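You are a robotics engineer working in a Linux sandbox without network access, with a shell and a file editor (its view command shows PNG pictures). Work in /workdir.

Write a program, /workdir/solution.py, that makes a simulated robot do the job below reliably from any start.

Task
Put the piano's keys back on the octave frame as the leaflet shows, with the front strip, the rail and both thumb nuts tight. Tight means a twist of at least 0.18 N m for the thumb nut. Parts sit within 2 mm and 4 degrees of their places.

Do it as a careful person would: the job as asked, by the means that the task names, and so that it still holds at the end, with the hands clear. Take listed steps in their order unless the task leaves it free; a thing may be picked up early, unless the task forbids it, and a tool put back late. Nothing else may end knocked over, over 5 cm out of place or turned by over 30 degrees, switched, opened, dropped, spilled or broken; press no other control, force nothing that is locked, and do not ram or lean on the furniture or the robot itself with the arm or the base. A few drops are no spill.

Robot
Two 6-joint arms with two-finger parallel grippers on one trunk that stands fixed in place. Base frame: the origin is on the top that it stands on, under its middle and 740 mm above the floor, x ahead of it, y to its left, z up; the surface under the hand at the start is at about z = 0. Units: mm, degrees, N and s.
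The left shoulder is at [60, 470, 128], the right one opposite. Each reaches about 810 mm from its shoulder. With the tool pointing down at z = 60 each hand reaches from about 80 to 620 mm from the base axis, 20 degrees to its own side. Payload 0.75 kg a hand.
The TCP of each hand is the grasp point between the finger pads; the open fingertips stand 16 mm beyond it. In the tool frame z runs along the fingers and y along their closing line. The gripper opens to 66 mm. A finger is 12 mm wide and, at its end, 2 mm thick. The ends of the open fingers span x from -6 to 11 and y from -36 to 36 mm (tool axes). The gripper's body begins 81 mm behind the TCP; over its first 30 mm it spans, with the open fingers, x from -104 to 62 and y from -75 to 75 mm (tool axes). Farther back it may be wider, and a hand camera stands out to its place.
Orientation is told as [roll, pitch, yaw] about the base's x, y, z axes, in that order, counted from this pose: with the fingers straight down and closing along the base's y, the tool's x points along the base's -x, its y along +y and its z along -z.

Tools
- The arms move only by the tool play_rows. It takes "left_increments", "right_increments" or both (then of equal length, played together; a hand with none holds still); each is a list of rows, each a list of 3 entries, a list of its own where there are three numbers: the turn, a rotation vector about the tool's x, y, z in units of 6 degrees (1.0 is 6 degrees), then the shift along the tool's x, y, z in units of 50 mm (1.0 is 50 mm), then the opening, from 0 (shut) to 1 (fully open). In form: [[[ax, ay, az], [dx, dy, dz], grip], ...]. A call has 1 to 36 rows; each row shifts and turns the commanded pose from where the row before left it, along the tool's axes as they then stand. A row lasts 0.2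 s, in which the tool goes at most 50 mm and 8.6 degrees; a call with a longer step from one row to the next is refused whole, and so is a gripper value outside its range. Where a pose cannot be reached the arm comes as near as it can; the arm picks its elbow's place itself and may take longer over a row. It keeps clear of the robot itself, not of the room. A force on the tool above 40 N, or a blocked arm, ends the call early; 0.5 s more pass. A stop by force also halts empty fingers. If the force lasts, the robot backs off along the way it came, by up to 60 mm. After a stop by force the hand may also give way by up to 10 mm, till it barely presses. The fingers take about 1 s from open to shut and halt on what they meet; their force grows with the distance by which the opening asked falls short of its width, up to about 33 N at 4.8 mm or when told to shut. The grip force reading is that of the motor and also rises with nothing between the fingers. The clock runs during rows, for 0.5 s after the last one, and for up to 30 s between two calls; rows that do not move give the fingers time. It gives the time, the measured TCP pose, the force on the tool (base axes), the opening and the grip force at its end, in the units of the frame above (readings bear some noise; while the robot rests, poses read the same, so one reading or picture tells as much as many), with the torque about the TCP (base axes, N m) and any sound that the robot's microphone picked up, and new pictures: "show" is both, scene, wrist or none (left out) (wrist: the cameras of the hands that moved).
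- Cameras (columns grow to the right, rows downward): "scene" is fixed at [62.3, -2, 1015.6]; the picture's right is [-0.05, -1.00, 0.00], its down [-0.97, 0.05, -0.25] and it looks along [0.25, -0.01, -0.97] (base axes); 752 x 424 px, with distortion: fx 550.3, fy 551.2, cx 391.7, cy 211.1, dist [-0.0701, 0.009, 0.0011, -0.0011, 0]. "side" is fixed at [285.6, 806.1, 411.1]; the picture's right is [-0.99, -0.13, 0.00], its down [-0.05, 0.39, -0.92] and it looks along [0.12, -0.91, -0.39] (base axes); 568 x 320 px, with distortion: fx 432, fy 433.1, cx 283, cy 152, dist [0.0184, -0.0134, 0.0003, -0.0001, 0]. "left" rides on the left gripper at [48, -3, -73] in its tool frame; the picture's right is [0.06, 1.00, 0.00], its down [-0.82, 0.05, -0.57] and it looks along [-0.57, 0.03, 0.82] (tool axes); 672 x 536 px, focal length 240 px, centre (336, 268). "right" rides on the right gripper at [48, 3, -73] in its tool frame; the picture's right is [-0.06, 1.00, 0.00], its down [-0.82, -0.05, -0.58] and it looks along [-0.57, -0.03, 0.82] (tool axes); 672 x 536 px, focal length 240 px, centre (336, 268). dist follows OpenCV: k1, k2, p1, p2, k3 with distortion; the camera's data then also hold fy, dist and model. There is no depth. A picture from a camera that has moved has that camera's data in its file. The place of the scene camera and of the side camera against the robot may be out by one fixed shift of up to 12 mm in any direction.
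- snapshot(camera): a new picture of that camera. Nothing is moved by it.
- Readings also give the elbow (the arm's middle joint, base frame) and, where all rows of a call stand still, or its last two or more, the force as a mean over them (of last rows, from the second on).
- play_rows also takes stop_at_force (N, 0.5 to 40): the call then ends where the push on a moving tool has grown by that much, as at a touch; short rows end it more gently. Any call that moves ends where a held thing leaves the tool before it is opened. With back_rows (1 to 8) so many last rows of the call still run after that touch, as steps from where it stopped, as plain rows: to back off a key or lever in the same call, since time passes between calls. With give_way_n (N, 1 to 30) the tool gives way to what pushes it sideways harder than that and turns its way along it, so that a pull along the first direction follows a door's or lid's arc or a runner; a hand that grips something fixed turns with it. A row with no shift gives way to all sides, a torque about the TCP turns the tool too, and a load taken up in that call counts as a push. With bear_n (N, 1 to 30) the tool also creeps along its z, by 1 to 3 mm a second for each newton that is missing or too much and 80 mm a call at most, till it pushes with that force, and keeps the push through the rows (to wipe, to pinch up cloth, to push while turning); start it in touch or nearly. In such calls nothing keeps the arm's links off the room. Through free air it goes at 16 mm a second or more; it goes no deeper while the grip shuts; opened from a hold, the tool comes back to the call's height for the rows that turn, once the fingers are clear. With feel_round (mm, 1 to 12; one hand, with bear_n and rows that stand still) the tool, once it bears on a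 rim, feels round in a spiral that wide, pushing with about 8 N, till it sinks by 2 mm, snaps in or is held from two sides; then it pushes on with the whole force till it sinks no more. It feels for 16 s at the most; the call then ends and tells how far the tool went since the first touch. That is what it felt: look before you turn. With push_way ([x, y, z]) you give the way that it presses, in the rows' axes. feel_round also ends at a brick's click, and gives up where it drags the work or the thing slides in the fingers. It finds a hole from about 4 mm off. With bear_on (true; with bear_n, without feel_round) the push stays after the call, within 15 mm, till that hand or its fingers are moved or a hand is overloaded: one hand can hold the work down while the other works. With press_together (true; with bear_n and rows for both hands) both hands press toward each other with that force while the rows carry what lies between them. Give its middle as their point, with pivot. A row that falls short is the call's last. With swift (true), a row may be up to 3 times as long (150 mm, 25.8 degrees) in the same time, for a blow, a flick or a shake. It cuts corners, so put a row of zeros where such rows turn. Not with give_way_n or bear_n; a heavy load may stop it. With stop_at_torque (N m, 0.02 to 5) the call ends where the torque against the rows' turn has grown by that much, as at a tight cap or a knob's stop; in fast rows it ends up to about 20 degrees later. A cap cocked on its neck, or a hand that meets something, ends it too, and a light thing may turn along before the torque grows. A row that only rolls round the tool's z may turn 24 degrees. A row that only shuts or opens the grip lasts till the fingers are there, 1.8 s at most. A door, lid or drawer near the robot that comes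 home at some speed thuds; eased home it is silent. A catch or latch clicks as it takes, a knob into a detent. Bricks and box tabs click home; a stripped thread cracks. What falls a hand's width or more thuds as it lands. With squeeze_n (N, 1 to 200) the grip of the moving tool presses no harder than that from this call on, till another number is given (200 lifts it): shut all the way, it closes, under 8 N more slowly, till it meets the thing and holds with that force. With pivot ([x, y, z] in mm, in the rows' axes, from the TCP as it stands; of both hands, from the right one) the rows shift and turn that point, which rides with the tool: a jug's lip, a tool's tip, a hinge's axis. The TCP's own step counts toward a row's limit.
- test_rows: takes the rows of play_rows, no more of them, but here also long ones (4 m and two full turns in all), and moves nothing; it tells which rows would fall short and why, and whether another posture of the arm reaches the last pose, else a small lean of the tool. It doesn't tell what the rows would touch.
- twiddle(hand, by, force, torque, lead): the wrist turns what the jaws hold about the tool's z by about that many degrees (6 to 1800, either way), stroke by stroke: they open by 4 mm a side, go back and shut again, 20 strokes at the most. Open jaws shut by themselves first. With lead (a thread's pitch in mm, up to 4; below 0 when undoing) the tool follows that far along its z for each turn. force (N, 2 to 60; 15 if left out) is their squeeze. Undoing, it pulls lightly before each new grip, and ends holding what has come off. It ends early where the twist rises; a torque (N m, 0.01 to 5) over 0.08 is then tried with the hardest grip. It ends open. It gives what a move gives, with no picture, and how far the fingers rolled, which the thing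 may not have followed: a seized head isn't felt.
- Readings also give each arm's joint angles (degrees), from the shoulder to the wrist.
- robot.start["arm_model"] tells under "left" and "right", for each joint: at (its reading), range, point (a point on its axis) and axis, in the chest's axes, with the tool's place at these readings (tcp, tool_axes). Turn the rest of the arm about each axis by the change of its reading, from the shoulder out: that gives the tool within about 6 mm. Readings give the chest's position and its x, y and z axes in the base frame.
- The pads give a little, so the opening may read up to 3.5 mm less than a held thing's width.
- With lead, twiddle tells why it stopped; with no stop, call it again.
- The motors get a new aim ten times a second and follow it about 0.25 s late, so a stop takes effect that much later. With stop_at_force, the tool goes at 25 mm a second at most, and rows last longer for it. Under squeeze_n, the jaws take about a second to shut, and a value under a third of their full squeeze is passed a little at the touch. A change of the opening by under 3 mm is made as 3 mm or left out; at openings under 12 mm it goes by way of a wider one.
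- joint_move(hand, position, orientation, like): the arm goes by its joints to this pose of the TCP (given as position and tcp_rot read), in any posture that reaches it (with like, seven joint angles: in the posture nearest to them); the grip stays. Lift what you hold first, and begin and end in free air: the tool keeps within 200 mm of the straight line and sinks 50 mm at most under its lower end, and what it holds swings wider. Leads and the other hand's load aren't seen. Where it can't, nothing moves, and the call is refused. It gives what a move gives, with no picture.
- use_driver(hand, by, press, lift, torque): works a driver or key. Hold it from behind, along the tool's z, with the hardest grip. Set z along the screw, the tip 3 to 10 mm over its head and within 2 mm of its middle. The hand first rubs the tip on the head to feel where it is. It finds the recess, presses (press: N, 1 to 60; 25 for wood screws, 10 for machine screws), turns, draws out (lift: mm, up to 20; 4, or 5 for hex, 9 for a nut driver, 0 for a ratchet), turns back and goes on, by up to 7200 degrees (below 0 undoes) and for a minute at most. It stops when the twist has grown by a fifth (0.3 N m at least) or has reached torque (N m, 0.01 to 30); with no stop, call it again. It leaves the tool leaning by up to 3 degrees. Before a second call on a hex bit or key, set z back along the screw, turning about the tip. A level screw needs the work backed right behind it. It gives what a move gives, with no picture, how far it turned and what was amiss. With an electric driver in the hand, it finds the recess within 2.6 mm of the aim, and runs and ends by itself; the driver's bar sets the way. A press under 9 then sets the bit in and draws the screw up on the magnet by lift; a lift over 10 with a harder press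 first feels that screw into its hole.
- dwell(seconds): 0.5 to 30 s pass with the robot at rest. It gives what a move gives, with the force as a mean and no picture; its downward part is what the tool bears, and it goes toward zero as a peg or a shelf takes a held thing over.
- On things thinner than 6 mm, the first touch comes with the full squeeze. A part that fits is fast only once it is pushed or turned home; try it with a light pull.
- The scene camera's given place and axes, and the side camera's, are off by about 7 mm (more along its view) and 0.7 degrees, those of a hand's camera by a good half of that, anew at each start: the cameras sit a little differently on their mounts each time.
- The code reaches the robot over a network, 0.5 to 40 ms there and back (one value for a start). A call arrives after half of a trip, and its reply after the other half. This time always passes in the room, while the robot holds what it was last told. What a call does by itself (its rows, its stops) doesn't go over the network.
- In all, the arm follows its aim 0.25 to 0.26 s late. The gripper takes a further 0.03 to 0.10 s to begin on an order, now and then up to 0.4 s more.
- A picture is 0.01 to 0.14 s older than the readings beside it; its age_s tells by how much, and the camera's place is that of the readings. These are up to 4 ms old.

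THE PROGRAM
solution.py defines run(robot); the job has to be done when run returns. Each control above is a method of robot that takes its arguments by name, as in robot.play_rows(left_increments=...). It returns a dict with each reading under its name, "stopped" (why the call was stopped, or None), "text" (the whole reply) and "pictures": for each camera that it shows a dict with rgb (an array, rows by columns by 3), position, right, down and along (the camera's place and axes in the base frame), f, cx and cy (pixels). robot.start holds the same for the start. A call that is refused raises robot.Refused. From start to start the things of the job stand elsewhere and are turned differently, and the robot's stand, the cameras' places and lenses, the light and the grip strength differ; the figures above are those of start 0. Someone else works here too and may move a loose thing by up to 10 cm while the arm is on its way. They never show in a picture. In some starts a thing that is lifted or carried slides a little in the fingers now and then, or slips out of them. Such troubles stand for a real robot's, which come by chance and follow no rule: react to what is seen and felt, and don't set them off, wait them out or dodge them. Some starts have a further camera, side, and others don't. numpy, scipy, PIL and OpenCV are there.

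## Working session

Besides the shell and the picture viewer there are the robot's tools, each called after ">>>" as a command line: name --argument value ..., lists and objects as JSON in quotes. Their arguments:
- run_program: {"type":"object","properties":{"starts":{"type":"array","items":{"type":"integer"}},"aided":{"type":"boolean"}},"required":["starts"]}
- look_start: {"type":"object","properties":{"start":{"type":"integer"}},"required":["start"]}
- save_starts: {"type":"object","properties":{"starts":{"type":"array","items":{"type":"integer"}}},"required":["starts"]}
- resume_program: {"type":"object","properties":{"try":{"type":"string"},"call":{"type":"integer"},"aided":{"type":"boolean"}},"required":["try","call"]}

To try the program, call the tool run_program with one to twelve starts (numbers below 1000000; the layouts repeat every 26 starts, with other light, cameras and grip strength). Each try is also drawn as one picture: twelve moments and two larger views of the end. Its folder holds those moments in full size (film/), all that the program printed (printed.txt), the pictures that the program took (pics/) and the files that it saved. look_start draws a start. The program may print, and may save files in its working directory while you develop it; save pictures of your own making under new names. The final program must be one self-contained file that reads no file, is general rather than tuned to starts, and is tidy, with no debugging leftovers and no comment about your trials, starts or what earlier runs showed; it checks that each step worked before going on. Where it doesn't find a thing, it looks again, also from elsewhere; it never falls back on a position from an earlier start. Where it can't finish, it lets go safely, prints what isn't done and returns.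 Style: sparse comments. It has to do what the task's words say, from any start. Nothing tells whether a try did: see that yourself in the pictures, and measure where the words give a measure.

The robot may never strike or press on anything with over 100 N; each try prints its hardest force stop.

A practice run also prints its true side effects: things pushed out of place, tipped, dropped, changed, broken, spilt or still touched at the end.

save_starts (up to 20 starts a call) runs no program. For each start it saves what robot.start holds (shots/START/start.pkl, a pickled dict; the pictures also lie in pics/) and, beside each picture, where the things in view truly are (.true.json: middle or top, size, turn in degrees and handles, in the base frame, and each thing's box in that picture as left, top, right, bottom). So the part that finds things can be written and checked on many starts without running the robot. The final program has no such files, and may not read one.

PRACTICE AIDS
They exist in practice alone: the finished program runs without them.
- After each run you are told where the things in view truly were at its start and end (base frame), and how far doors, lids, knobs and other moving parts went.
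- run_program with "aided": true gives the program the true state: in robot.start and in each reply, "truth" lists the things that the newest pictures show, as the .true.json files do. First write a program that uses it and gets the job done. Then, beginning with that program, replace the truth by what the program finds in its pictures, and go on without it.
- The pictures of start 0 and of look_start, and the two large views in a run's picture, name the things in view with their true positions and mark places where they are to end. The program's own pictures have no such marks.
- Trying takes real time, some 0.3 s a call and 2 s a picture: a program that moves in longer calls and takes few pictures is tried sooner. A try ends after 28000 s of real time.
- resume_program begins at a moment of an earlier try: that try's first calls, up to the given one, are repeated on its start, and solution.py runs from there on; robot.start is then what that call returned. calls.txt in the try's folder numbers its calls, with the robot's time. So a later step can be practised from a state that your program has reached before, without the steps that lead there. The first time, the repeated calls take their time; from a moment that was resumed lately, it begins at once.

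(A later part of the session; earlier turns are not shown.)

```bash
cd /workdir; ls; cat build.sh; wc -l src/*.py; cat src/a_geometry.py
```

```text
__pycache__
build.sh
dev
ex.py
final.py
kin.py
piano.py
pics
runs
shots
solution.py
src
start0
tmp
#!/bin/sh
cd /workdir; cat src/[a-z]_*.py > piano.py
python - <<'P'
import re
s=open('/workdir/piano.py').read()
s=s.replace("    def note(self, *a):\n        pass\n\n","")
s=re.sub(r"(?m)^ *(self|scene)\.note\(.*\n","",s)
open('/workdir/final.py','w').write(s)
P
  264 src/a_geometry.py
  195 src/b_arm.py
  186 src/c_view.py
  173 src/d_scene.py
  244 src/e_search.py
  103 src/f_plan.py
  353 src/g_job.py
 1518 total
"""Puts a piano octave back together with two arms and their hand cameras.

A model of the frame and the parts is fitted to the edges in each picture. That
gives the parts' poses and the arms' true joint angles, and steers each part onto
its pins. Units: mm and degrees.
"""
import contextlib
import copy
import itertools

import cv2
import numpy as np
from scipy.linalg import block_diag
from scipy.optimize import linear_sum_assignment
from scipy.spatial.transform import Rotation


class Trouble(Exception):
    """A step did not work out."""


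class Lost(Trouble):
    """A thing is not to be found, so trying again is of no use."""


# ---------------------------------------------------------------- poses

def pose(p=(0, 0, 0), rotation=np.eye(3)):
    T = np.eye(4)
    T[:3, :3], T[:3, 3] = rotation, p
    return T


def shift(x=0.0, y=0.0, z=0.0):
    return pose((x, y, z))


def rotvec(v):
    return Rotation.from_rotvec(v, degrees=True).as_matrix()


def turn(x=0.0, y=0.0, z=0.0):
    return pose(rotation=rotvec((x, y, z)))


def angles(rotation):
    return Rotation.from_matrix(rotation[:3, :3]).as_rotvec(degrees=True)


def heading(T):
    return np.degrees(np.arctan2(T[1, 0], T[0, 0]))


def roll_of(T):
    return np.degrees(np.arctan2(T[2, 1], T[2, 2]))


def quarter_roll(T):
    return round(roll_of(T) / 90) * 90


def apply(T, points):
    return np.asarray(points, float) @ T[:3, :3].T + T[:3, 3]


def nudged(T, twist, centre):
    """T shifted, and turned about centre, along the base axes."""
    return pose(centre + twist[:3], rotvec(twist[3:])) @ pose(-centre) @ T


inv, norm = np.linalg.inv, np.linalg.norm
DOWN = turn(y=180)


# ---------------------------------------------------------------- the things

# Colour, and how much its hue and its lightness vary.
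PAINTS = {
    'mat': (49, 86, 56, 0.11, 0.45), 'table': (112, 142, 172, 0.1, 0.3), 'finger': (55, 55, 58, 0.07, 0.5),
    'plate': (70, 67, 70, 0.08, 0.45), 'plate side': (28, 27, 26, 0.1, 0.3), 'felt': (140, 36, 38, 0.2, 0.45),
    'wood': (236, 210, 163, 0.06, 0.2), 'wood side': (120, 98, 55, 0.1, 0.3),
    'white': (240, 238, 228, 0.05, 0.16), 'white side': (150, 148, 142, 0.06, 0.3),
    'black': (52, 52, 57, 0.1, 0.42), 'black front': (95, 90, 65, 0.2, 0.5), 'gloss': (95, 90, 65, 0.2, 0.5),
    'brass': (140, 104, 8, 0.25, 0.35), 'brass side': (65, 60, 5, 0.2, 0.35),
    'brown': (150, 100, 72, 0.13, 0.4), 'brown side': (80, 42, 12, 0.1, 0.3),
    'rail': (74, 73, 77, 0.08, 0.4), 'rail side': (40, 38, 38, 0.1, 0.5), 'bore': (20, 20, 20, 0.1, 0.4),
    'steel': (180, 182, 178, 0.05, 0.3), 'pin': (150, 145, 135, 0.1, 0.5), 'hole': (45, 35, 20, 0.1, 0.4),
    'C': (200, 70, 70, 0.1, 0.2), 'D': (230, 145, 95, 0.1, 0.2), 'E': (222, 195, 75, 0.1, 0.2),
    'F': (90, 162, 95, 0.1, 0.2), 'G': (75, 112, 190, 0.1, 0.2), 'A': (125, 85, 172, 0.1, 0.2),
    'B': (215, 155, 185, 0.1, 0.2)}
PAINT = {name: i for i, name in enumerate(PAINTS)}
COLOURS = np.log(np.array(list(PAINTS.values()))[:, :3] + 25.0)
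VARIETY = np.array(list(PAINTS.values()))[:, 3:]


def pairs(*groups):
    """A table of two paints that marks each group's first paint together with its others."""
    table = np.zeros((len(PAINTS), len(PAINTS)), bool)
    for first, *others in groups:
        table[PAINT[first], [PAINT[name] for name in others]] = True
    return table | table.T


DISTINCT = ~np.eye(len(PAINTS), dtype=bool) & ~pairs(
    ('wood side', 'wood', 'white side'), ('mat', 'plate side', 'rail side', 'brass side'), ('felt', 'rail side'),
    ('pin', *PAINTS), ('gloss', *set(PAINTS) - {'black'}))
# Gloss and shade can turn the contrast of these edges either way.
EITHER_WAY = pairs(('rail', 'rail side', 'bore', 'plate', 'wood', 'wood side', 'black'), ('rail side', 'plate'),
                   ('black', 'gloss', 'black front'))
# Edges between dark paints are often lost, so they say less about a match.
TELLING = np.where(np.maximum.outer(COLOURS.max(1), COLOURS.max(1)) > np.log(160), 1, 0.3)
TELLING[pairs(('plate', 'plate side', 'rail side'), ('rail', 'plate side', 'rail side'))] = 0.1
PLATE, WOOD, WHITE = ('plate', 'plate side'), ('wood', 'wood side'), ('white', 'white side')


class Shape:
    """Boxes (x0, x1, y0, y1, z0, z1) and upright cylinders (x, y, r, z0, z1),
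    each followed by the paints of its top and its sides."""

    def __init__(self, boxes, cylinders=()):
        self.boxes = np.sort(np.reshape([b[:6] for b in boxes], (-1, 3, 2)), axis=2)
        self.cylinders = np.reshape([c[:5] for c in cylinders], (-1, 5))
        self.paints = np.array([[PAINT[p] for p in s[-2:]] for s in (*boxes, *cylinders)])
        solids = [self.box_edges(box) for box in self.boxes] + [self.rims(*c) for c in self.cylinders]
        self.solids = [edges[:, :3] for edges in solids]
        self.points, self.ways, lengths = np.split(np.vstack(solids), [3, 6], axis=1)
        # Points with low lots are used first, so short edges get more than their share.
        self.lots = np.arange(len(lengths)) * 0.618034 % 1 * np.where(lengths[:, 0] < 30, 0.45, 1)
        self.low, self.high = self.points.min(0), self.points.max(0)
        self.centre = (self.low + self.high) / 2

    @staticmethod
    def box_edges(box):
        """Rows of point, direction and length of its edge."""
        rows = []
        for axis, length in enumerate(np.ptp(box, axis=1)):
            lines = list(box)
            lines[axis] = np.linspace(*box[axis], 2 * int(length / 1.2) + 3)[1::2]
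            points = np.moveaxis(np.stack(np.meshgrid(*lines, indexing='ij'), -1), axis, 2).reshape(-1, 3)
            rows.append(np.c_[points, np.tile([*np.eye(3)[axis], length], (len(points), 1))])
        return np.vstack(rows)

    @staticmethod
    def rims(x, y, r, *levels):
        a = np.tile(np.linspace(0, 2 * np.pi, int(5 * r) + 2, endpoint=False), 2)
        return np.c_[x + r * np.cos(a), y + r * np.sin(a), np.repeat(levels, len(a) // 2),
                     -np.sin(a), np.cos(a), 0 * a, 6.3 * r + 0 * a]

    def cast(self, T, eye, rays):
        """Depth and paint of what each ray meets, with the shape at pose T."""
        depth, paint = np.full(len(rays), np.inf), np.zeros(len(rays), int)
        eye, rays = apply(inv(T), eye), rays @ T[:3, :3]
        rays = np.where(abs(rays) < 1e-9, 1e-9, rays)
        a, b = (self.low - 0.2 - eye) / rays, (self.high + 0.2 - eye) / rays
        near = np.minimum(a, b).max(1) < np.maximum(a, b).min(1)
        if not near.any():
            return depth, paint
        d = rays[near].T
        a, b = ((self.boxes[..., k] - eye)[..., None] / d for k in (0, 1))
        enter, leave = np.minimum(a, b), np.maximum(a, b).min(1)
        x, y, r, z0, z1 = (self.cylinders - [*eye[:2], 0, eye[2], eye[2]]).T[..., None]
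        slope, middle = d[0] ** 2 + d[1] ** 2, d[0] * x + d[1] * y
        half = np.sqrt(np.maximum(middle ** 2 - slope * (x * x + y * y - r * r), 0))
        wall = np.vstack([enter[:, :2].max(1), (middle - half) / slope])
        lid = np.vstack([enter[:, 2], np.minimum(z0 / d[2], z1 / d[2])])
        leave = np.vstack([leave, np.minimum((middle + half) / slope, np.maximum(z0 / d[2], z1 / d[2]))])
        hit = np.maximum(wall, lid)
        hit[(hit >= leave) | (hit < 0)] = np.inf
        first = hit.argmin(0), np.arange(d.shape[1])
        depth[near] = hit[first]
        walls = np.vstack([enter[:, :2].argmax(1), np.zeros(half.shape, int)])
        face = np.where(wall[first] > lid[first], walls[first], 2)
        paint[near] = self.paints[first[0], (abs(T[2, face]) < 0.6).astype(int)]
        return depth, paint

    def distance(self, points):
        """From the nearest of these points."""
        p = points[:, None]
        x, y, r, z0, z1 = self.cylinders.T
        to_boxes = np.maximum(self.boxes[..., 0] - p, p - self.boxes[..., 1])
        to_cylinders = np.dstack([np.hypot(p[..., 0] - x, p[..., 1] - y) - r,
                                  np.maximum(z0 - p[..., 2], p[..., 2] - z1)])
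        return min(norm(d.clip(0), axis=2).min(initial=np.inf) for d in (to_boxes, to_cylinders))


# Frame coordinates: x to the back, y to the left, z from the table.
MAT_TOP, PLATE_TOP, FELT_TOP, BACK_PIN_TOP, FRONT_PIN_TOP = 12.0, 25.7, 36.2, 63.7, 46.5
BLOCK_TOP, POST_TOP, RAIL_TOP, STUD_TOP = 47.9, 57.0, 70.5, 82.5
BACK_PINS_X, STUD_X, STUD_Y, SLOT_X = 93.1, 66.3, 104.0, -102.8
NOTES = 'C', 'C#', 'D', 'D#', 'E', 'F', 'F#', 'G', 'G#', 'A', 'A#', 'B'
PIN_Y = dict(zip(NOTES, [75.2 - 14.1 * i for i in range(5)] + [5 - 13.41 * i for i in range(7)]))
WHITES = 'CDEFGAB'
HEAD_Y = {note: (3 - i) * 23.5 - PIN_Y[note] for i, note in enumerate(WHITES)}
DOT_X = -168.6


def frame_shape():
    boxes = [(-113.1, 113.9, -117.7, 117.7, MAT_TOP, PLATE_TOP, *PLATE)]
    cylinders = [(BACK_PINS_X, y, 2.4, FELT_TOP, BACK_PIN_TOP - 2, 'pin', 'pin') for y in PIN_Y.values()]
    for x in (-71.45, -16.5, 93.3):
        boxes += [(x - 10.9, x + 10.9, -85.7, 85.7, PLATE_TOP, 34.2, *WOOD),
                  (x - 8.75, x + 8.75, -84.7, 84.7, 34.2, FELT_TOP, 'felt', 'felt')]
    for s in (-1, 1):
        boxes += [(x0, x1, s * y0, s * y1, PLATE_TOP, BLOCK_TOP, *PLATE) for x0, x1, y0, y1 in
                  ((-112.4, -88.3, 106.6, 115.7), (-112.4, -110, 96.4, 106.6), (-95.6, -88.3, 96.4, 106.6))]
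        cylinders += [(STUD_X, s * STUD_Y, 8.5, PLATE_TOP, POST_TOP, *PLATE),
                      (STUD_X, s * STUD_Y, 3, POST_TOP, STUD_TOP, 'steel', 'steel')]
    return Shape(boxes, cylinders)


def white_shape(note):
    """Like every key, with its origin under the hole for the back pin."""
    y, w = HEAD_Y[note], 6.6 if note in 'CDE' else 6.3
    return Shape([(-184.7, -134.5, y - 11.3, y + 11.3, 0, 18.2, *WOOD),
                  (-134.5, 15, -w, w, 0, 18.2, *WOOD),
                  (-185.7, -184.7, y - 11.3, y + 11.3, 0, 18.2, *WHITE),
                  (-186.2, -134.5, y - 11.3, y + 11.3, 18.2, 19.8, *WHITE),
                  (-134.5, -44.9, -w, w, 18.2, 19.8, *WHITE)],
                 [(0, 0, 2.25, 18, 18.22, 'hole', 'hole'), (DOT_X, y, 8.3, 19.6, 19.82, note, note)])


SHAPES = {note: white_shape(note) for note in WHITES}
SHAPES.update(
    frame=frame_shape(),
    black=Shape([(-132.8, 15, -6.3, 6.3, 0, 18.2, *WOOD),
                 (-132.8, -47.1, -6.6, 6.6, 18.2, 18.3, 'gloss', 'gloss'),
                 (-132.8, -127.6, -5.5, 5.5, 18.3, 18.4, 'black front', 'black front'),
                 (-127.6, -47.1, -4.45, 4.45, 18.3, 31.2, 'black', 'gloss')],
                [(0, 0, 2.25, 18, 18.22, 'hole', 'hole')]),
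    strip=Shape([(-105.8, 105.8, -6, 6, 0, 25.8, 'brown', 'brown side')]),
    rail=Shape([(-116, 116, -14, 14, 2, 14.1, 'rail', 'rail side'), (-85, 85, -13.6, 13.6, 0, 2, 'felt', 'felt')],
               [(x, 0, 3.8, 13.9, 14.12, 'bore', 'bore') for x in (-STUD_Y, STUD_Y)]),
    nut=Shape([], [(0, 0, 7.5, 0, 6.6, 'brass side', 'brass side'), (0, 0, 13.8, 6.6, 17, 'brass', 'brass side'),
                   (0, 0, 12.5, 17, 18, 'brass', 'brass'), (0, 0, 3.2, 17.8, 18.02, 'hole', 'hole')]))
PINS = Shape([(x - 2, x + 2, -78, 78, FELT_TOP, top, 'steel', 'steel')
              for x, top in ((-71.4, FRONT_PIN_TOP), (-16.4, FRONT_PIN_TOP), (BACK_PINS_X, BACK_PIN_TOP))])


class Part:
    def __init__(self, kind, place):
        self.kind = kind
        self.place = place      # its pose in the base, or in its carrier
        self.carrier = None     # an arm or the frame
        self.home = None        # where it last lay flat
        self.misfits = np.zeros(len(WHITES))    # how unlike each white key it has looked

    @property
    def shape(self):
        return SHAPES[self.kind]

    @property
    def pose(self):
        return self.place if self.carrier is None else self.carrier.pose @ self.place

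    @property
    def centre(self):
        return apply(self.pose, self.shape.centre)

    def attach(self, carrier):
        T = self.pose
        self.carrier = carrier
        self.place = T if carrier is None else inv(carrier.pose) @ T
```

```bash
cd /workdir; cat src/b_arm.py; cat src/c_view.py
```

```text
# ---------------------------------------------------------------- the arms

FINGER_TIP, FULL_GAP = 16.0, 66.0
TIP = np.array([5, 0, FINGER_TIP])
JOINTS = [0, 1, 3, 4, 5, 6]
EASY_POSTURE = 40, 10, 80, 0, 90, 40
JOINT_MARGIN = np.array([4, 3, 3, 4, 3, 3])
STRAIGHTEST_ELBOW = 18
DEAD_BAND = 0.25, 0.55, 0.4, 0.15, 0.15, 0.2


def camera_pose(picture):
    axes = np.array([picture['right'], picture['down'], picture['along']]).T
    return pose(picture['position'], Rotation.from_matrix(axes).as_matrix())


class Arm:
    """One arm. Poses are true ones: those of the joint readings plus their offsets."""

    def __init__(self, robot, side):
        self.robot, self.side = robot, side
        self.sign = 1 if side == 'left' else -1
        start = robot.start
        model = start['arm_model'][side]
        self.chest = pose(start['chest position'], np.array(start['chest axes']).T)
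        self.axes, self.pivots, self.zero, self.limits = (
            np.array(model[key], float)[JOINTS] for key in ('axis', 'point', 'at', 'range'))
        self.limits[2, 0] = STRAIGHTEST_ELBOW
        self.axes /= norm(self.axes, axis=1, keepdims=True)
        self.home = pose(model['tcp'], Rotation.from_matrix(np.array(model['tool_axes']).T).as_matrix())
        self.offset = np.zeros(6)
        self.read(start)
        self.command = self.q.copy()
        self.opening = 1.0
        self.barred = []    # postures that the robot would not take
        self.read_mount = inv(self.forward(self.q)[0]) @ camera_pose(start['pictures'][side])
        self.mount = self.read_mount
        self.last_seen = self.pose
        # Each joint stops short of its aim by a sag, and by a dead band against its way.
        self.lag = np.c_[np.zeros(6), DEAD_BAND]
        self.lag_doubt = np.tile(np.diag([0.1, 0.03]), (6, 1, 1))

    def forward(self, q):
        """The tool's pose, and its shift and turn for a degree of each joint."""
        T, axes, pivots = self.chest, [], []
        for axis, pivot, R in zip(self.axes, self.pivots, rotvec(self.axes * (q - self.zero)[:, None])):
            axes.append(T[:3, :3] @ axis)
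            pivots.append(apply(T, pivot))
            T = T @ pose(pivot - R @ pivot, R)
        T = T @ self.home
        return T, np.c_[np.radians(np.cross(axes, T[:3, 3] - pivots)), axes].T

    def inverse(self, goal, q):
        q = np.array(q, float)
        for _ in range(40):
            T, J = self.forward(q)
            step = np.linalg.solve(J, np.r_[goal[:3, 3] - T[:3, 3], angles(goal @ inv(T))])
            size = abs(step).max()
            q += step * min(1, 15 / max(size, 1e-9))
            if size < 1e-3:
                return q
        return None

    def read(self, reply):
        R = Rotation.from_euler('xyz', reply[self.side + '_tcp_rot'], degrees=True).as_matrix()
        q = np.array(reply[self.side + '_joint angles'])[JOINTS]
        fine = self.inverse(pose(reply[self.side + '_position'], R) @ DOWN, q)
        self.q = q if fine is None else fine
        self.gap = reply[self.side + '_finger_gap']

    @property
    def pose(self):
        return self.forward(self.q + self.offset)[0]

    @property
    def strain(self):
        """How far the command lies beyond the tool."""
        return (self.forward(self.command)[0] - self.forward(self.q)[0])[:3, 3]

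    def reach(self, goal, margins=1):
        """The joint readings that put the tool at this pose, or None."""
        q = self.inverse(goal, EASY_POSTURE)
        if q is None:
            return None
        q = (q - self.offset + 180) % 360 - 180
        room = np.minimum(q - self.limits[:, 0], self.limits[:, 1] - q)
        # Close to the arm's own foot the hand fits only with its narrow side to it.
        foot_room = norm(goal[:2, 3] - self.pivots[0, :2]) - 140 - 48 * abs(np.sin(np.radians(q[5])))
        barred = margins > 1.5 and any(abs(q - other).max() < 12 for other in self.barred)
        return q if (room > JOINT_MARGIN * margins).all() and foot_room > 2 * margins and not barred else None

    def drawn_in(self, T):
        """The pose, shifted toward the middle of the arm's range till the arm reaches it."""
        inward = np.r_[self.pivots[0, :2] - T[:2, 3], 0]
        inward *= np.sign(norm(inward) - 300) / norm(inward)
        tries = (pose(inward * distance) @ T for distance in range(0, 80, 4))
        return next((U for U in tries if self.reach(U) is not None), T)

    def move(self, *goals, step=30, **how):
        """Takes the tool along straight lines through these poses, and eases into the last."""
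        path = [self.q]
        for goal in goals:
            first, last = path[-1], self.reach(goal)
            if last is None:
                raise Trouble(f'the {self.side} arm cannot reach {goal[:3, 3].round()}')
            start = self.forward(first + self.offset)[0][:3, 3]
            count = int(max(norm(goal[:3, 3] - start) / step, norm(last - first) / 10)) + 1
            shares = np.arange(1, count + 1) / count
            if goal is goals[-1]:
                shares = np.r_[0, shares][:-1]
                shares = np.r_[shares[1:], 1 - (1 - shares[-1]) * np.array([0.6, 0.3, 0.1, 0])]
            for t in shares:
                q = first + t * (last - first) + self.offset
                T = pose(start + t * (goal[:3, 3] - start), self.forward(q)[0][:3, :3])
                straight = self.inverse(T, q)
                path.append((q if straight is None else straight) - self.offset)
        return self.follow(path[1:], **how)

    def follow(self, path, touching=False, **how):
        """Aims beyond each posture of the path by the joints' lag, and learns that lag."""
        start, way, aims = self.q, np.zeros(6), []
        for before, q in zip([start] + path, path):
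            way = np.clip(way + (q - before) / 0.05, -1, 1)
            aims.append(q + self.lag[:, 0] + self.lag[:, 1] * way)
        try:
            reply = self.play(aims + aims[-1:], **how)
        except Trouble as trouble:
            self.barred += path[-1:] * ('out of reach' in str(trouble))
            raise
        self.lag_doubt += np.diag([1e-3 + (norm(self.q - start) / 60) ** 2, 1e-4])
        if not touching:
            beyond = self.command - self.q - self.lag[:, 0]
            way = np.where((abs(way) < 1) & (abs(beyond) > self.lag[:, 1]), np.sign(beyond), way)
            h = np.c_[np.ones(6), way]
            surprise = self.command - self.q - (h * self.lag).sum(1)
            spread = np.einsum('jab,jb->ja', self.lag_doubt, h)
            gain = spread / ((h * spread).sum(1, keepdims=True) + 0.006) * (abs(way[:, None]) == 1)
            self.lag += gain * surprise[:, None]
            self.lag[:, 1] = self.lag[:, 1].clip(0.03, 1.2)
            self.lag_doubt -= gain[:, :, None] * spread[:, None]
        return reply

    def play(self, aims, gap=None, **how):
        self.opening = self.opening if gap is None else gap / FULL_GAP
        rows, T = [], self.forward(self.command)[0]
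        for aim in aims:
            goal = self.forward(aim)[0]
            parts = int(max(norm(angles(inv(T) @ goal)) / 8.4, norm(goal[:3, 3] - T[:3, 3]) / 48)) + 1
            for left in range(parts, 0, -1):
                step = inv(T) @ goal
                turning, shifting = angles(step) / left, step[:3, 3] / left
                rows.append([(turning / 6).tolist(), (shifting / 50).tolist(), self.opening])
                T = T @ pose(shifting, rotvec(turning))
        reply = self.send(rows, **how)
        self.command = aims[-1]
        return reply

    def send(self, rows, **how):
        for i in range(0, len(rows), 36):
            try:
                reply = self.robot.play_rows(**{self.side + '_increments': rows[i:i + 36]}, **how)
            except self.robot.Refused as refusal:
                raise Trouble(f'a move was refused: {refusal}')
            self.read(reply)
            if reply['stopped'] or 'out of reach' in reply['text']:
                self.command = self.q.copy()
                raise Trouble(f'the {self.side} arm stopped: {reply["stopped"] or "out of reach"}')
        return reply

    def roll(self, angle, step=22, **how):
        """Turns the tool about its z by the last joint alone. Returns why it stopped early, if it did."""
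        count = int(abs(angle) / step) + 1
        aim = self.command - [0, 0, 0, 0, 0, self.sign * angle]
        try:
            self.send([[[0, 0, float(angle / count / 6)], [0, 0, 0], self.opening]] * count, **how)
        except Trouble as trouble:
            self.play([np.r_[aim[:5], self.q[5]]])
            return str(trouble)
        self.command = aim
        return ''

    def steer(self, point, aside, yaw, drop=0.0):
        """A small step down. The wrist alone, whose joints stick least, adds a shift of the
        point and a turn about it."""
        tool, J = self.forward(self.q + self.offset)
        moves = J[:3] + np.radians(np.cross(J[3:].T, point - tool[:3, 3])).T
        step = np.linalg.solve(J, [0, 0, -drop, 0, 0, 0])
        step[3:] += np.linalg.solve(np.vstack([moves[:2], J[5]])[:, 3:], [*aside[:2], yaw])
        count = int(abs(drop) / 4) + 1
        self.play([self.command + step * (i + 1) / count for i in range(count)])

    def set_fingers(self, gap, **how):
        self.play([self.command] * 2, gap=gap, **how)


# ---------------------------------------------------------------- pictures

# The outline of a finger as its camera sees it: (x, y beyond the pad, z) in the tool's axes.
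FINGER = np.array([(-36, 12, -70), (-36, 8.5, -50), (0.1, -0.1, 15.2), (10.1, 0.2, 16.2),
                   (18, 23.4, -29.5), (25, 23.4, -40), (25, 300, -40), (-36, 300, -70)])
FINGER_EDGES = np.array([(FINGER[3], (15, 14.5, -12)), (FINGER[2], FINGER[3]), ((-6, 1.6, -1), FINGER[2])])


def resemblance(colours, paint):
    off, (hue, light) = colours - COLOURS[paint], VARIETY[paint].T
    distance = ((off[..., ::2] - off[..., 1:2]) ** 2).sum(-1) / hue ** 2 + (off.mean(-1) / light) ** 2
    return 1 / (1 + (distance / 7) ** 2)


class View:
    def __init__(self, arm, picture):
        self.arm = arm
        q = arm.inverse(camera_pose(picture) @ inv(arm.read_mount), arm.q)
        if q is not None:
            arm.q = q
        self.T = arm.pose @ arm.mount
        self.f, self.middle = picture['f'], np.array([picture['cx'] - 0.5, picture['cy'] + 0.2])
        rgb = picture['rgb'].astype(np.float32)
        self.size = np.array(rgb.shape[1::-1])
        self.log = np.log(cv2.GaussianBlur(rgb, (0, 0), 0.7) + 25)
        self.light = cv2.GaussianBlur((rgb / 255) ** 1.5, (0, 0), 0.7)
        self.gap = arm.gap
        self.mask_fingers()

    def mask_fingers(self):
        mask = np.zeros(self.size[::-1], np.uint8)
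        for s in (-1, 1):
            finger = (FINGER + [0, self.gap / 2, 0]) * [1, s, 1]
            outline = self.project(finger, self.arm.mount)[0].astype(np.int32)
            cv2.fillPoly(mask, [outline], 1)
        mask[[0, -1]] = mask[:, [0, -1]] = 1
        self.clear = cv2.dilate(mask, np.ones((7, 7), np.uint8)) == 0

    def without(self, things):
        """This view with the things blanked out."""
        mask = self.clear.astype(np.uint8)
        for thing in things:
            camera = inv(thing.pose) @ self.T
            for uv, depth in (self.project(points, camera) for points in thing.shape.solids):
                if (depth > 10).any():
                    cv2.fillConvexPoly(mask, cv2.convexHull(uv[depth > 10].astype(np.int32)), 0)
        other = copy.copy(self)
        other.clear = mask > 0
        return other

    def project(self, points, T=None):
        c = apply(inv(self.T if T is None else T), points)
        return self.middle + self.f * c[:, :2] / np.maximum(c[:, 2:], 1), c[:, 2]

    def shows(self, uv):
        x, y = np.clip(uv, 0, self.size - 1).astype(int).T
        return self.clear[y, x]

    def rays(self, uv):
        return np.c_[(uv - self.middle) / self.f, np.ones(len(uv))] @ self.T[:3, :3].T

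    def colours(self, points):
        """The colour at each point of a grid, and whether it is in sight."""
        uv = self.project(points.reshape(-1, 3))[0]
        spots = uv.reshape(*points.shape[:2], 2).clip(-9, 9999).astype(np.float32)
        return cv2.remap(self.log, spots, None, cv2.INTER_LINEAR), self.shows(uv).reshape(points.shape[:2])

    def likeness(self, points, name):
        colours, shown = self.colours(points)
        return (shown * resemblance(colours, PAINT[name])).astype(np.float32)

    def outline(self, points, ways, T=None):
        """Pixels, edge normals, depths, pixels per mm, and how a point's shift moves its edge."""
        T = self.T if T is None else T
        uv, depth = self.project(points, T)
        along = (self.project(points + 0.1 * ways, T)[0] - uv) / 0.1
        scale = norm(along, axis=1) + 1e-9
        normal = along[:, ::-1] * [1, -1] / scale[:, None]
        slope = np.c_[self.f * normal, -(normal * (uv - self.middle)).sum(1)] @ T[:3, :3].T
        return uv, normal, depth, scale, slope / np.maximum(depth, 1)[:, None]

    def gradients(self, image, uv, normal, steps):
        spots = (uv[:, None] + steps[:, None] * normal[:, None]
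                 + np.array([-1.5, 0, 1.5])[:, None, None, None] * (normal[:, ::-1] * [1, -1])[:, None])
        spots = spots.reshape(3 * len(uv), -1, 2).astype(np.float32)
        values = cv2.remap(image, spots, None, cv2.INTER_LINEAR, borderMode=cv2.BORDER_REPLICATE)
        values = values.reshape(3, len(uv), -1, 3).mean(0)
        return values[:, 2:] - values[:, :-2]

    def edge_scores(self, uv, normal, paint_a, paint_b, steps):
        """How much the inner steps along each normal look like an edge from paint b to paint a."""
        hue = np.eye(3) - 0.7 / 3
        seen = self.gradients(self.log, uv, normal, steps) @ hue
        expected = (COLOURS[paint_a] - COLOURS[paint_b]) @ hue
        score = np.einsum('nkc,nc->nk', seen, expected / norm(expected, axis=1, keepdims=True))
        size = norm(seen, axis=2) + 1e-4
        return np.where(EITHER_WAY[paint_a, paint_b, None], size, score * np.maximum(score, 0) / size)

    def find_edges(self, uv, normal, paint_a, paint_b, reach):
        """How far along its normal each edge lies, and how clear it is."""
        steps, each = np.arange(-reach - 1.5, reach + 1.6, 0.5), np.arange(len(uv))
        score = self.edge_scores(uv, normal, paint_a, paint_b, steps)
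        seen = self.gradients(self.light, uv, normal, steps)
        steps = steps[1:-1]
        k = (score * np.exp(-0.5 * (steps / reach) ** 2))[:, 2:-2].argmax(1) + 2
        strength = score[each, k]
        peak = np.einsum('nkc,nc->nk', seen, seen[each, k])
        for _ in range(2):
            k = k + (peak[each, k + 1] > peak[each, k]) - (peak[each, k - 1] > peak[each, k])
            k = np.clip(k, 1, len(steps) - 2)
        a, b, c = (peak[each, k + i] for i in (-1, 0, 1))
        found = steps[k] + 0.5 * np.clip(0.5 * (a - c) / np.minimum(a - 2 * b + c, -1e-12), -1, 1)
        return found, np.clip((strength - 0.015) / 0.06, 0, 1)

    def rough_step(self, uv, normal, paint_a, paint_b, J, doubt, reach=40):
        """Samples the doubt for the step that brings the most edges near their like."""
        scores = self.edge_scores(uv, normal, paint_a, paint_b, np.arange(-reach - 1, reach + 2))
        scores = np.tanh(scores / 0.2).astype(np.float32)
        scores[:, [0, -1]] = 0
        root = np.linalg.cholesky(doubt)
        J = J @ root
        # Edges that alone tell of some direction count for more.
        leverage = (J * np.linalg.solve(J.T @ J + 100 * np.eye(len(root)), J.T).T).sum(1) ** 0.7
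        draws = np.random.default_rng(0).normal(size=(1200, len(root)))
        draws[0] = 0

        def fittest(tries, blur):
            k = np.clip(np.round(J @ tries.T).astype(int) + reach, 0, 2 * reach)
            merit = leverage @ np.take_along_axis(cv2.GaussianBlur(scores, (15, 1), blur), k, 1)
            return tries[np.argsort(-merit / (1 + (tries ** 2).sum(1) / 150))[:12]]

        best = draws[:1]
        for spread, blur in ((1.5, 2.5), (0.8, 2.2), (0.4, 1.8), (0.2, 1.2)):
            best = fittest(best[np.arange(len(draws)) % len(best)] + spread * draws, blur)
        for way in np.tile(np.linalg.eigh(J.T @ J)[1].T[-6:], (2, 1)):
            best = fittest(best[0] + np.linspace(-4, 4, 161)[:, None] * way, 1.5)
        return root @ fittest(best[0] + 0.08 * draws, 0.8)[0]


def solve_edges(J, found, weight, prior, sofar, reach):
    """Robust least squares for the step that moves the model's edges onto the found ones.
    Also returns its information and each edge's miss."""
    step = np.zeros(J.shape[1])
    noise = max(1.2, reach / 2)
    for i in range(7):
        width = max(0.5, reach / 1.5 / 1.3 ** i)
        w = weight / (1 + ((found - J @ step) / width) ** 2) ** 2 / noise ** 2
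        information = J.T @ (J * w[:, None]) + prior
        step = np.linalg.solve(information, J.T @ (w * found) - prior @ sofar)
    return step, information, np.where(weight > 0.1, abs(found - J @ step), np.inf)


def twist_columns(slope, points, centre):
    return np.c_[slope, np.radians(np.cross(points - centre, slope))]


def calibrate_mount(view):
    """Finds where the camera sits on its hand, from the fingertips against the table."""
    points, ways = [], []
    for s in (-1, 1):
        for a, b in (FINGER_EDGES + [0, view.gap / 2, 0]) * [1, s, 1]:
            points.append(a + np.linspace(0.2, 0.8, 10)[:, None] * (b - a))
            ways.append(np.tile(s * (b - a) / norm(b - a), (10, 1)))
    points, ways = np.vstack(points), np.vstack(ways)
    start = view.arm.read_mount
    blue = view.log[..., 2] - 0.7 * view.log[..., 0]
    normal = view.outline(points, ways, start)[1]
    tries = np.mgrid[-13:13:21j, -13:13:21j, -13:13:21j].reshape(3, -1).T
    uv = view.project((points - tries[:, None]).reshape(-1, 3), start)[0].reshape(len(tries), -1, 2)
    outside, inside = (blue[tuple(np.round(uv + d * normal).astype(int).T[::-1])] for d in (3, -3))
    x = np.r_[tries[(outside - inside).mean(0).argmax()], 0, 0, 0]
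    prior = np.diag(np.array([4, 4, 4, 0.35, 0.35, 0.35]) ** -2.0) * 0.1
    table, finger = (np.full(len(points), PAINT[name]) for name in ('table', 'finger'))
    for reach in (5, 3, 2):
        mount = nudged(start, x, start[:3, 3])
        uv, normal, _, _, slope = view.outline(points, ways, mount)
        found, weight = view.find_edges(uv, normal, table, finger, reach)
        J = -twist_columns(slope, points, mount[:3, 3])
        step, _, miss = solve_edges(J, found, weight, prior, x, reach)
        x += step
    if (miss < 1).mean() < 0.7:
        return False
    view.arm.mount = nudged(start, x, start[:3, 3])
    return True
```

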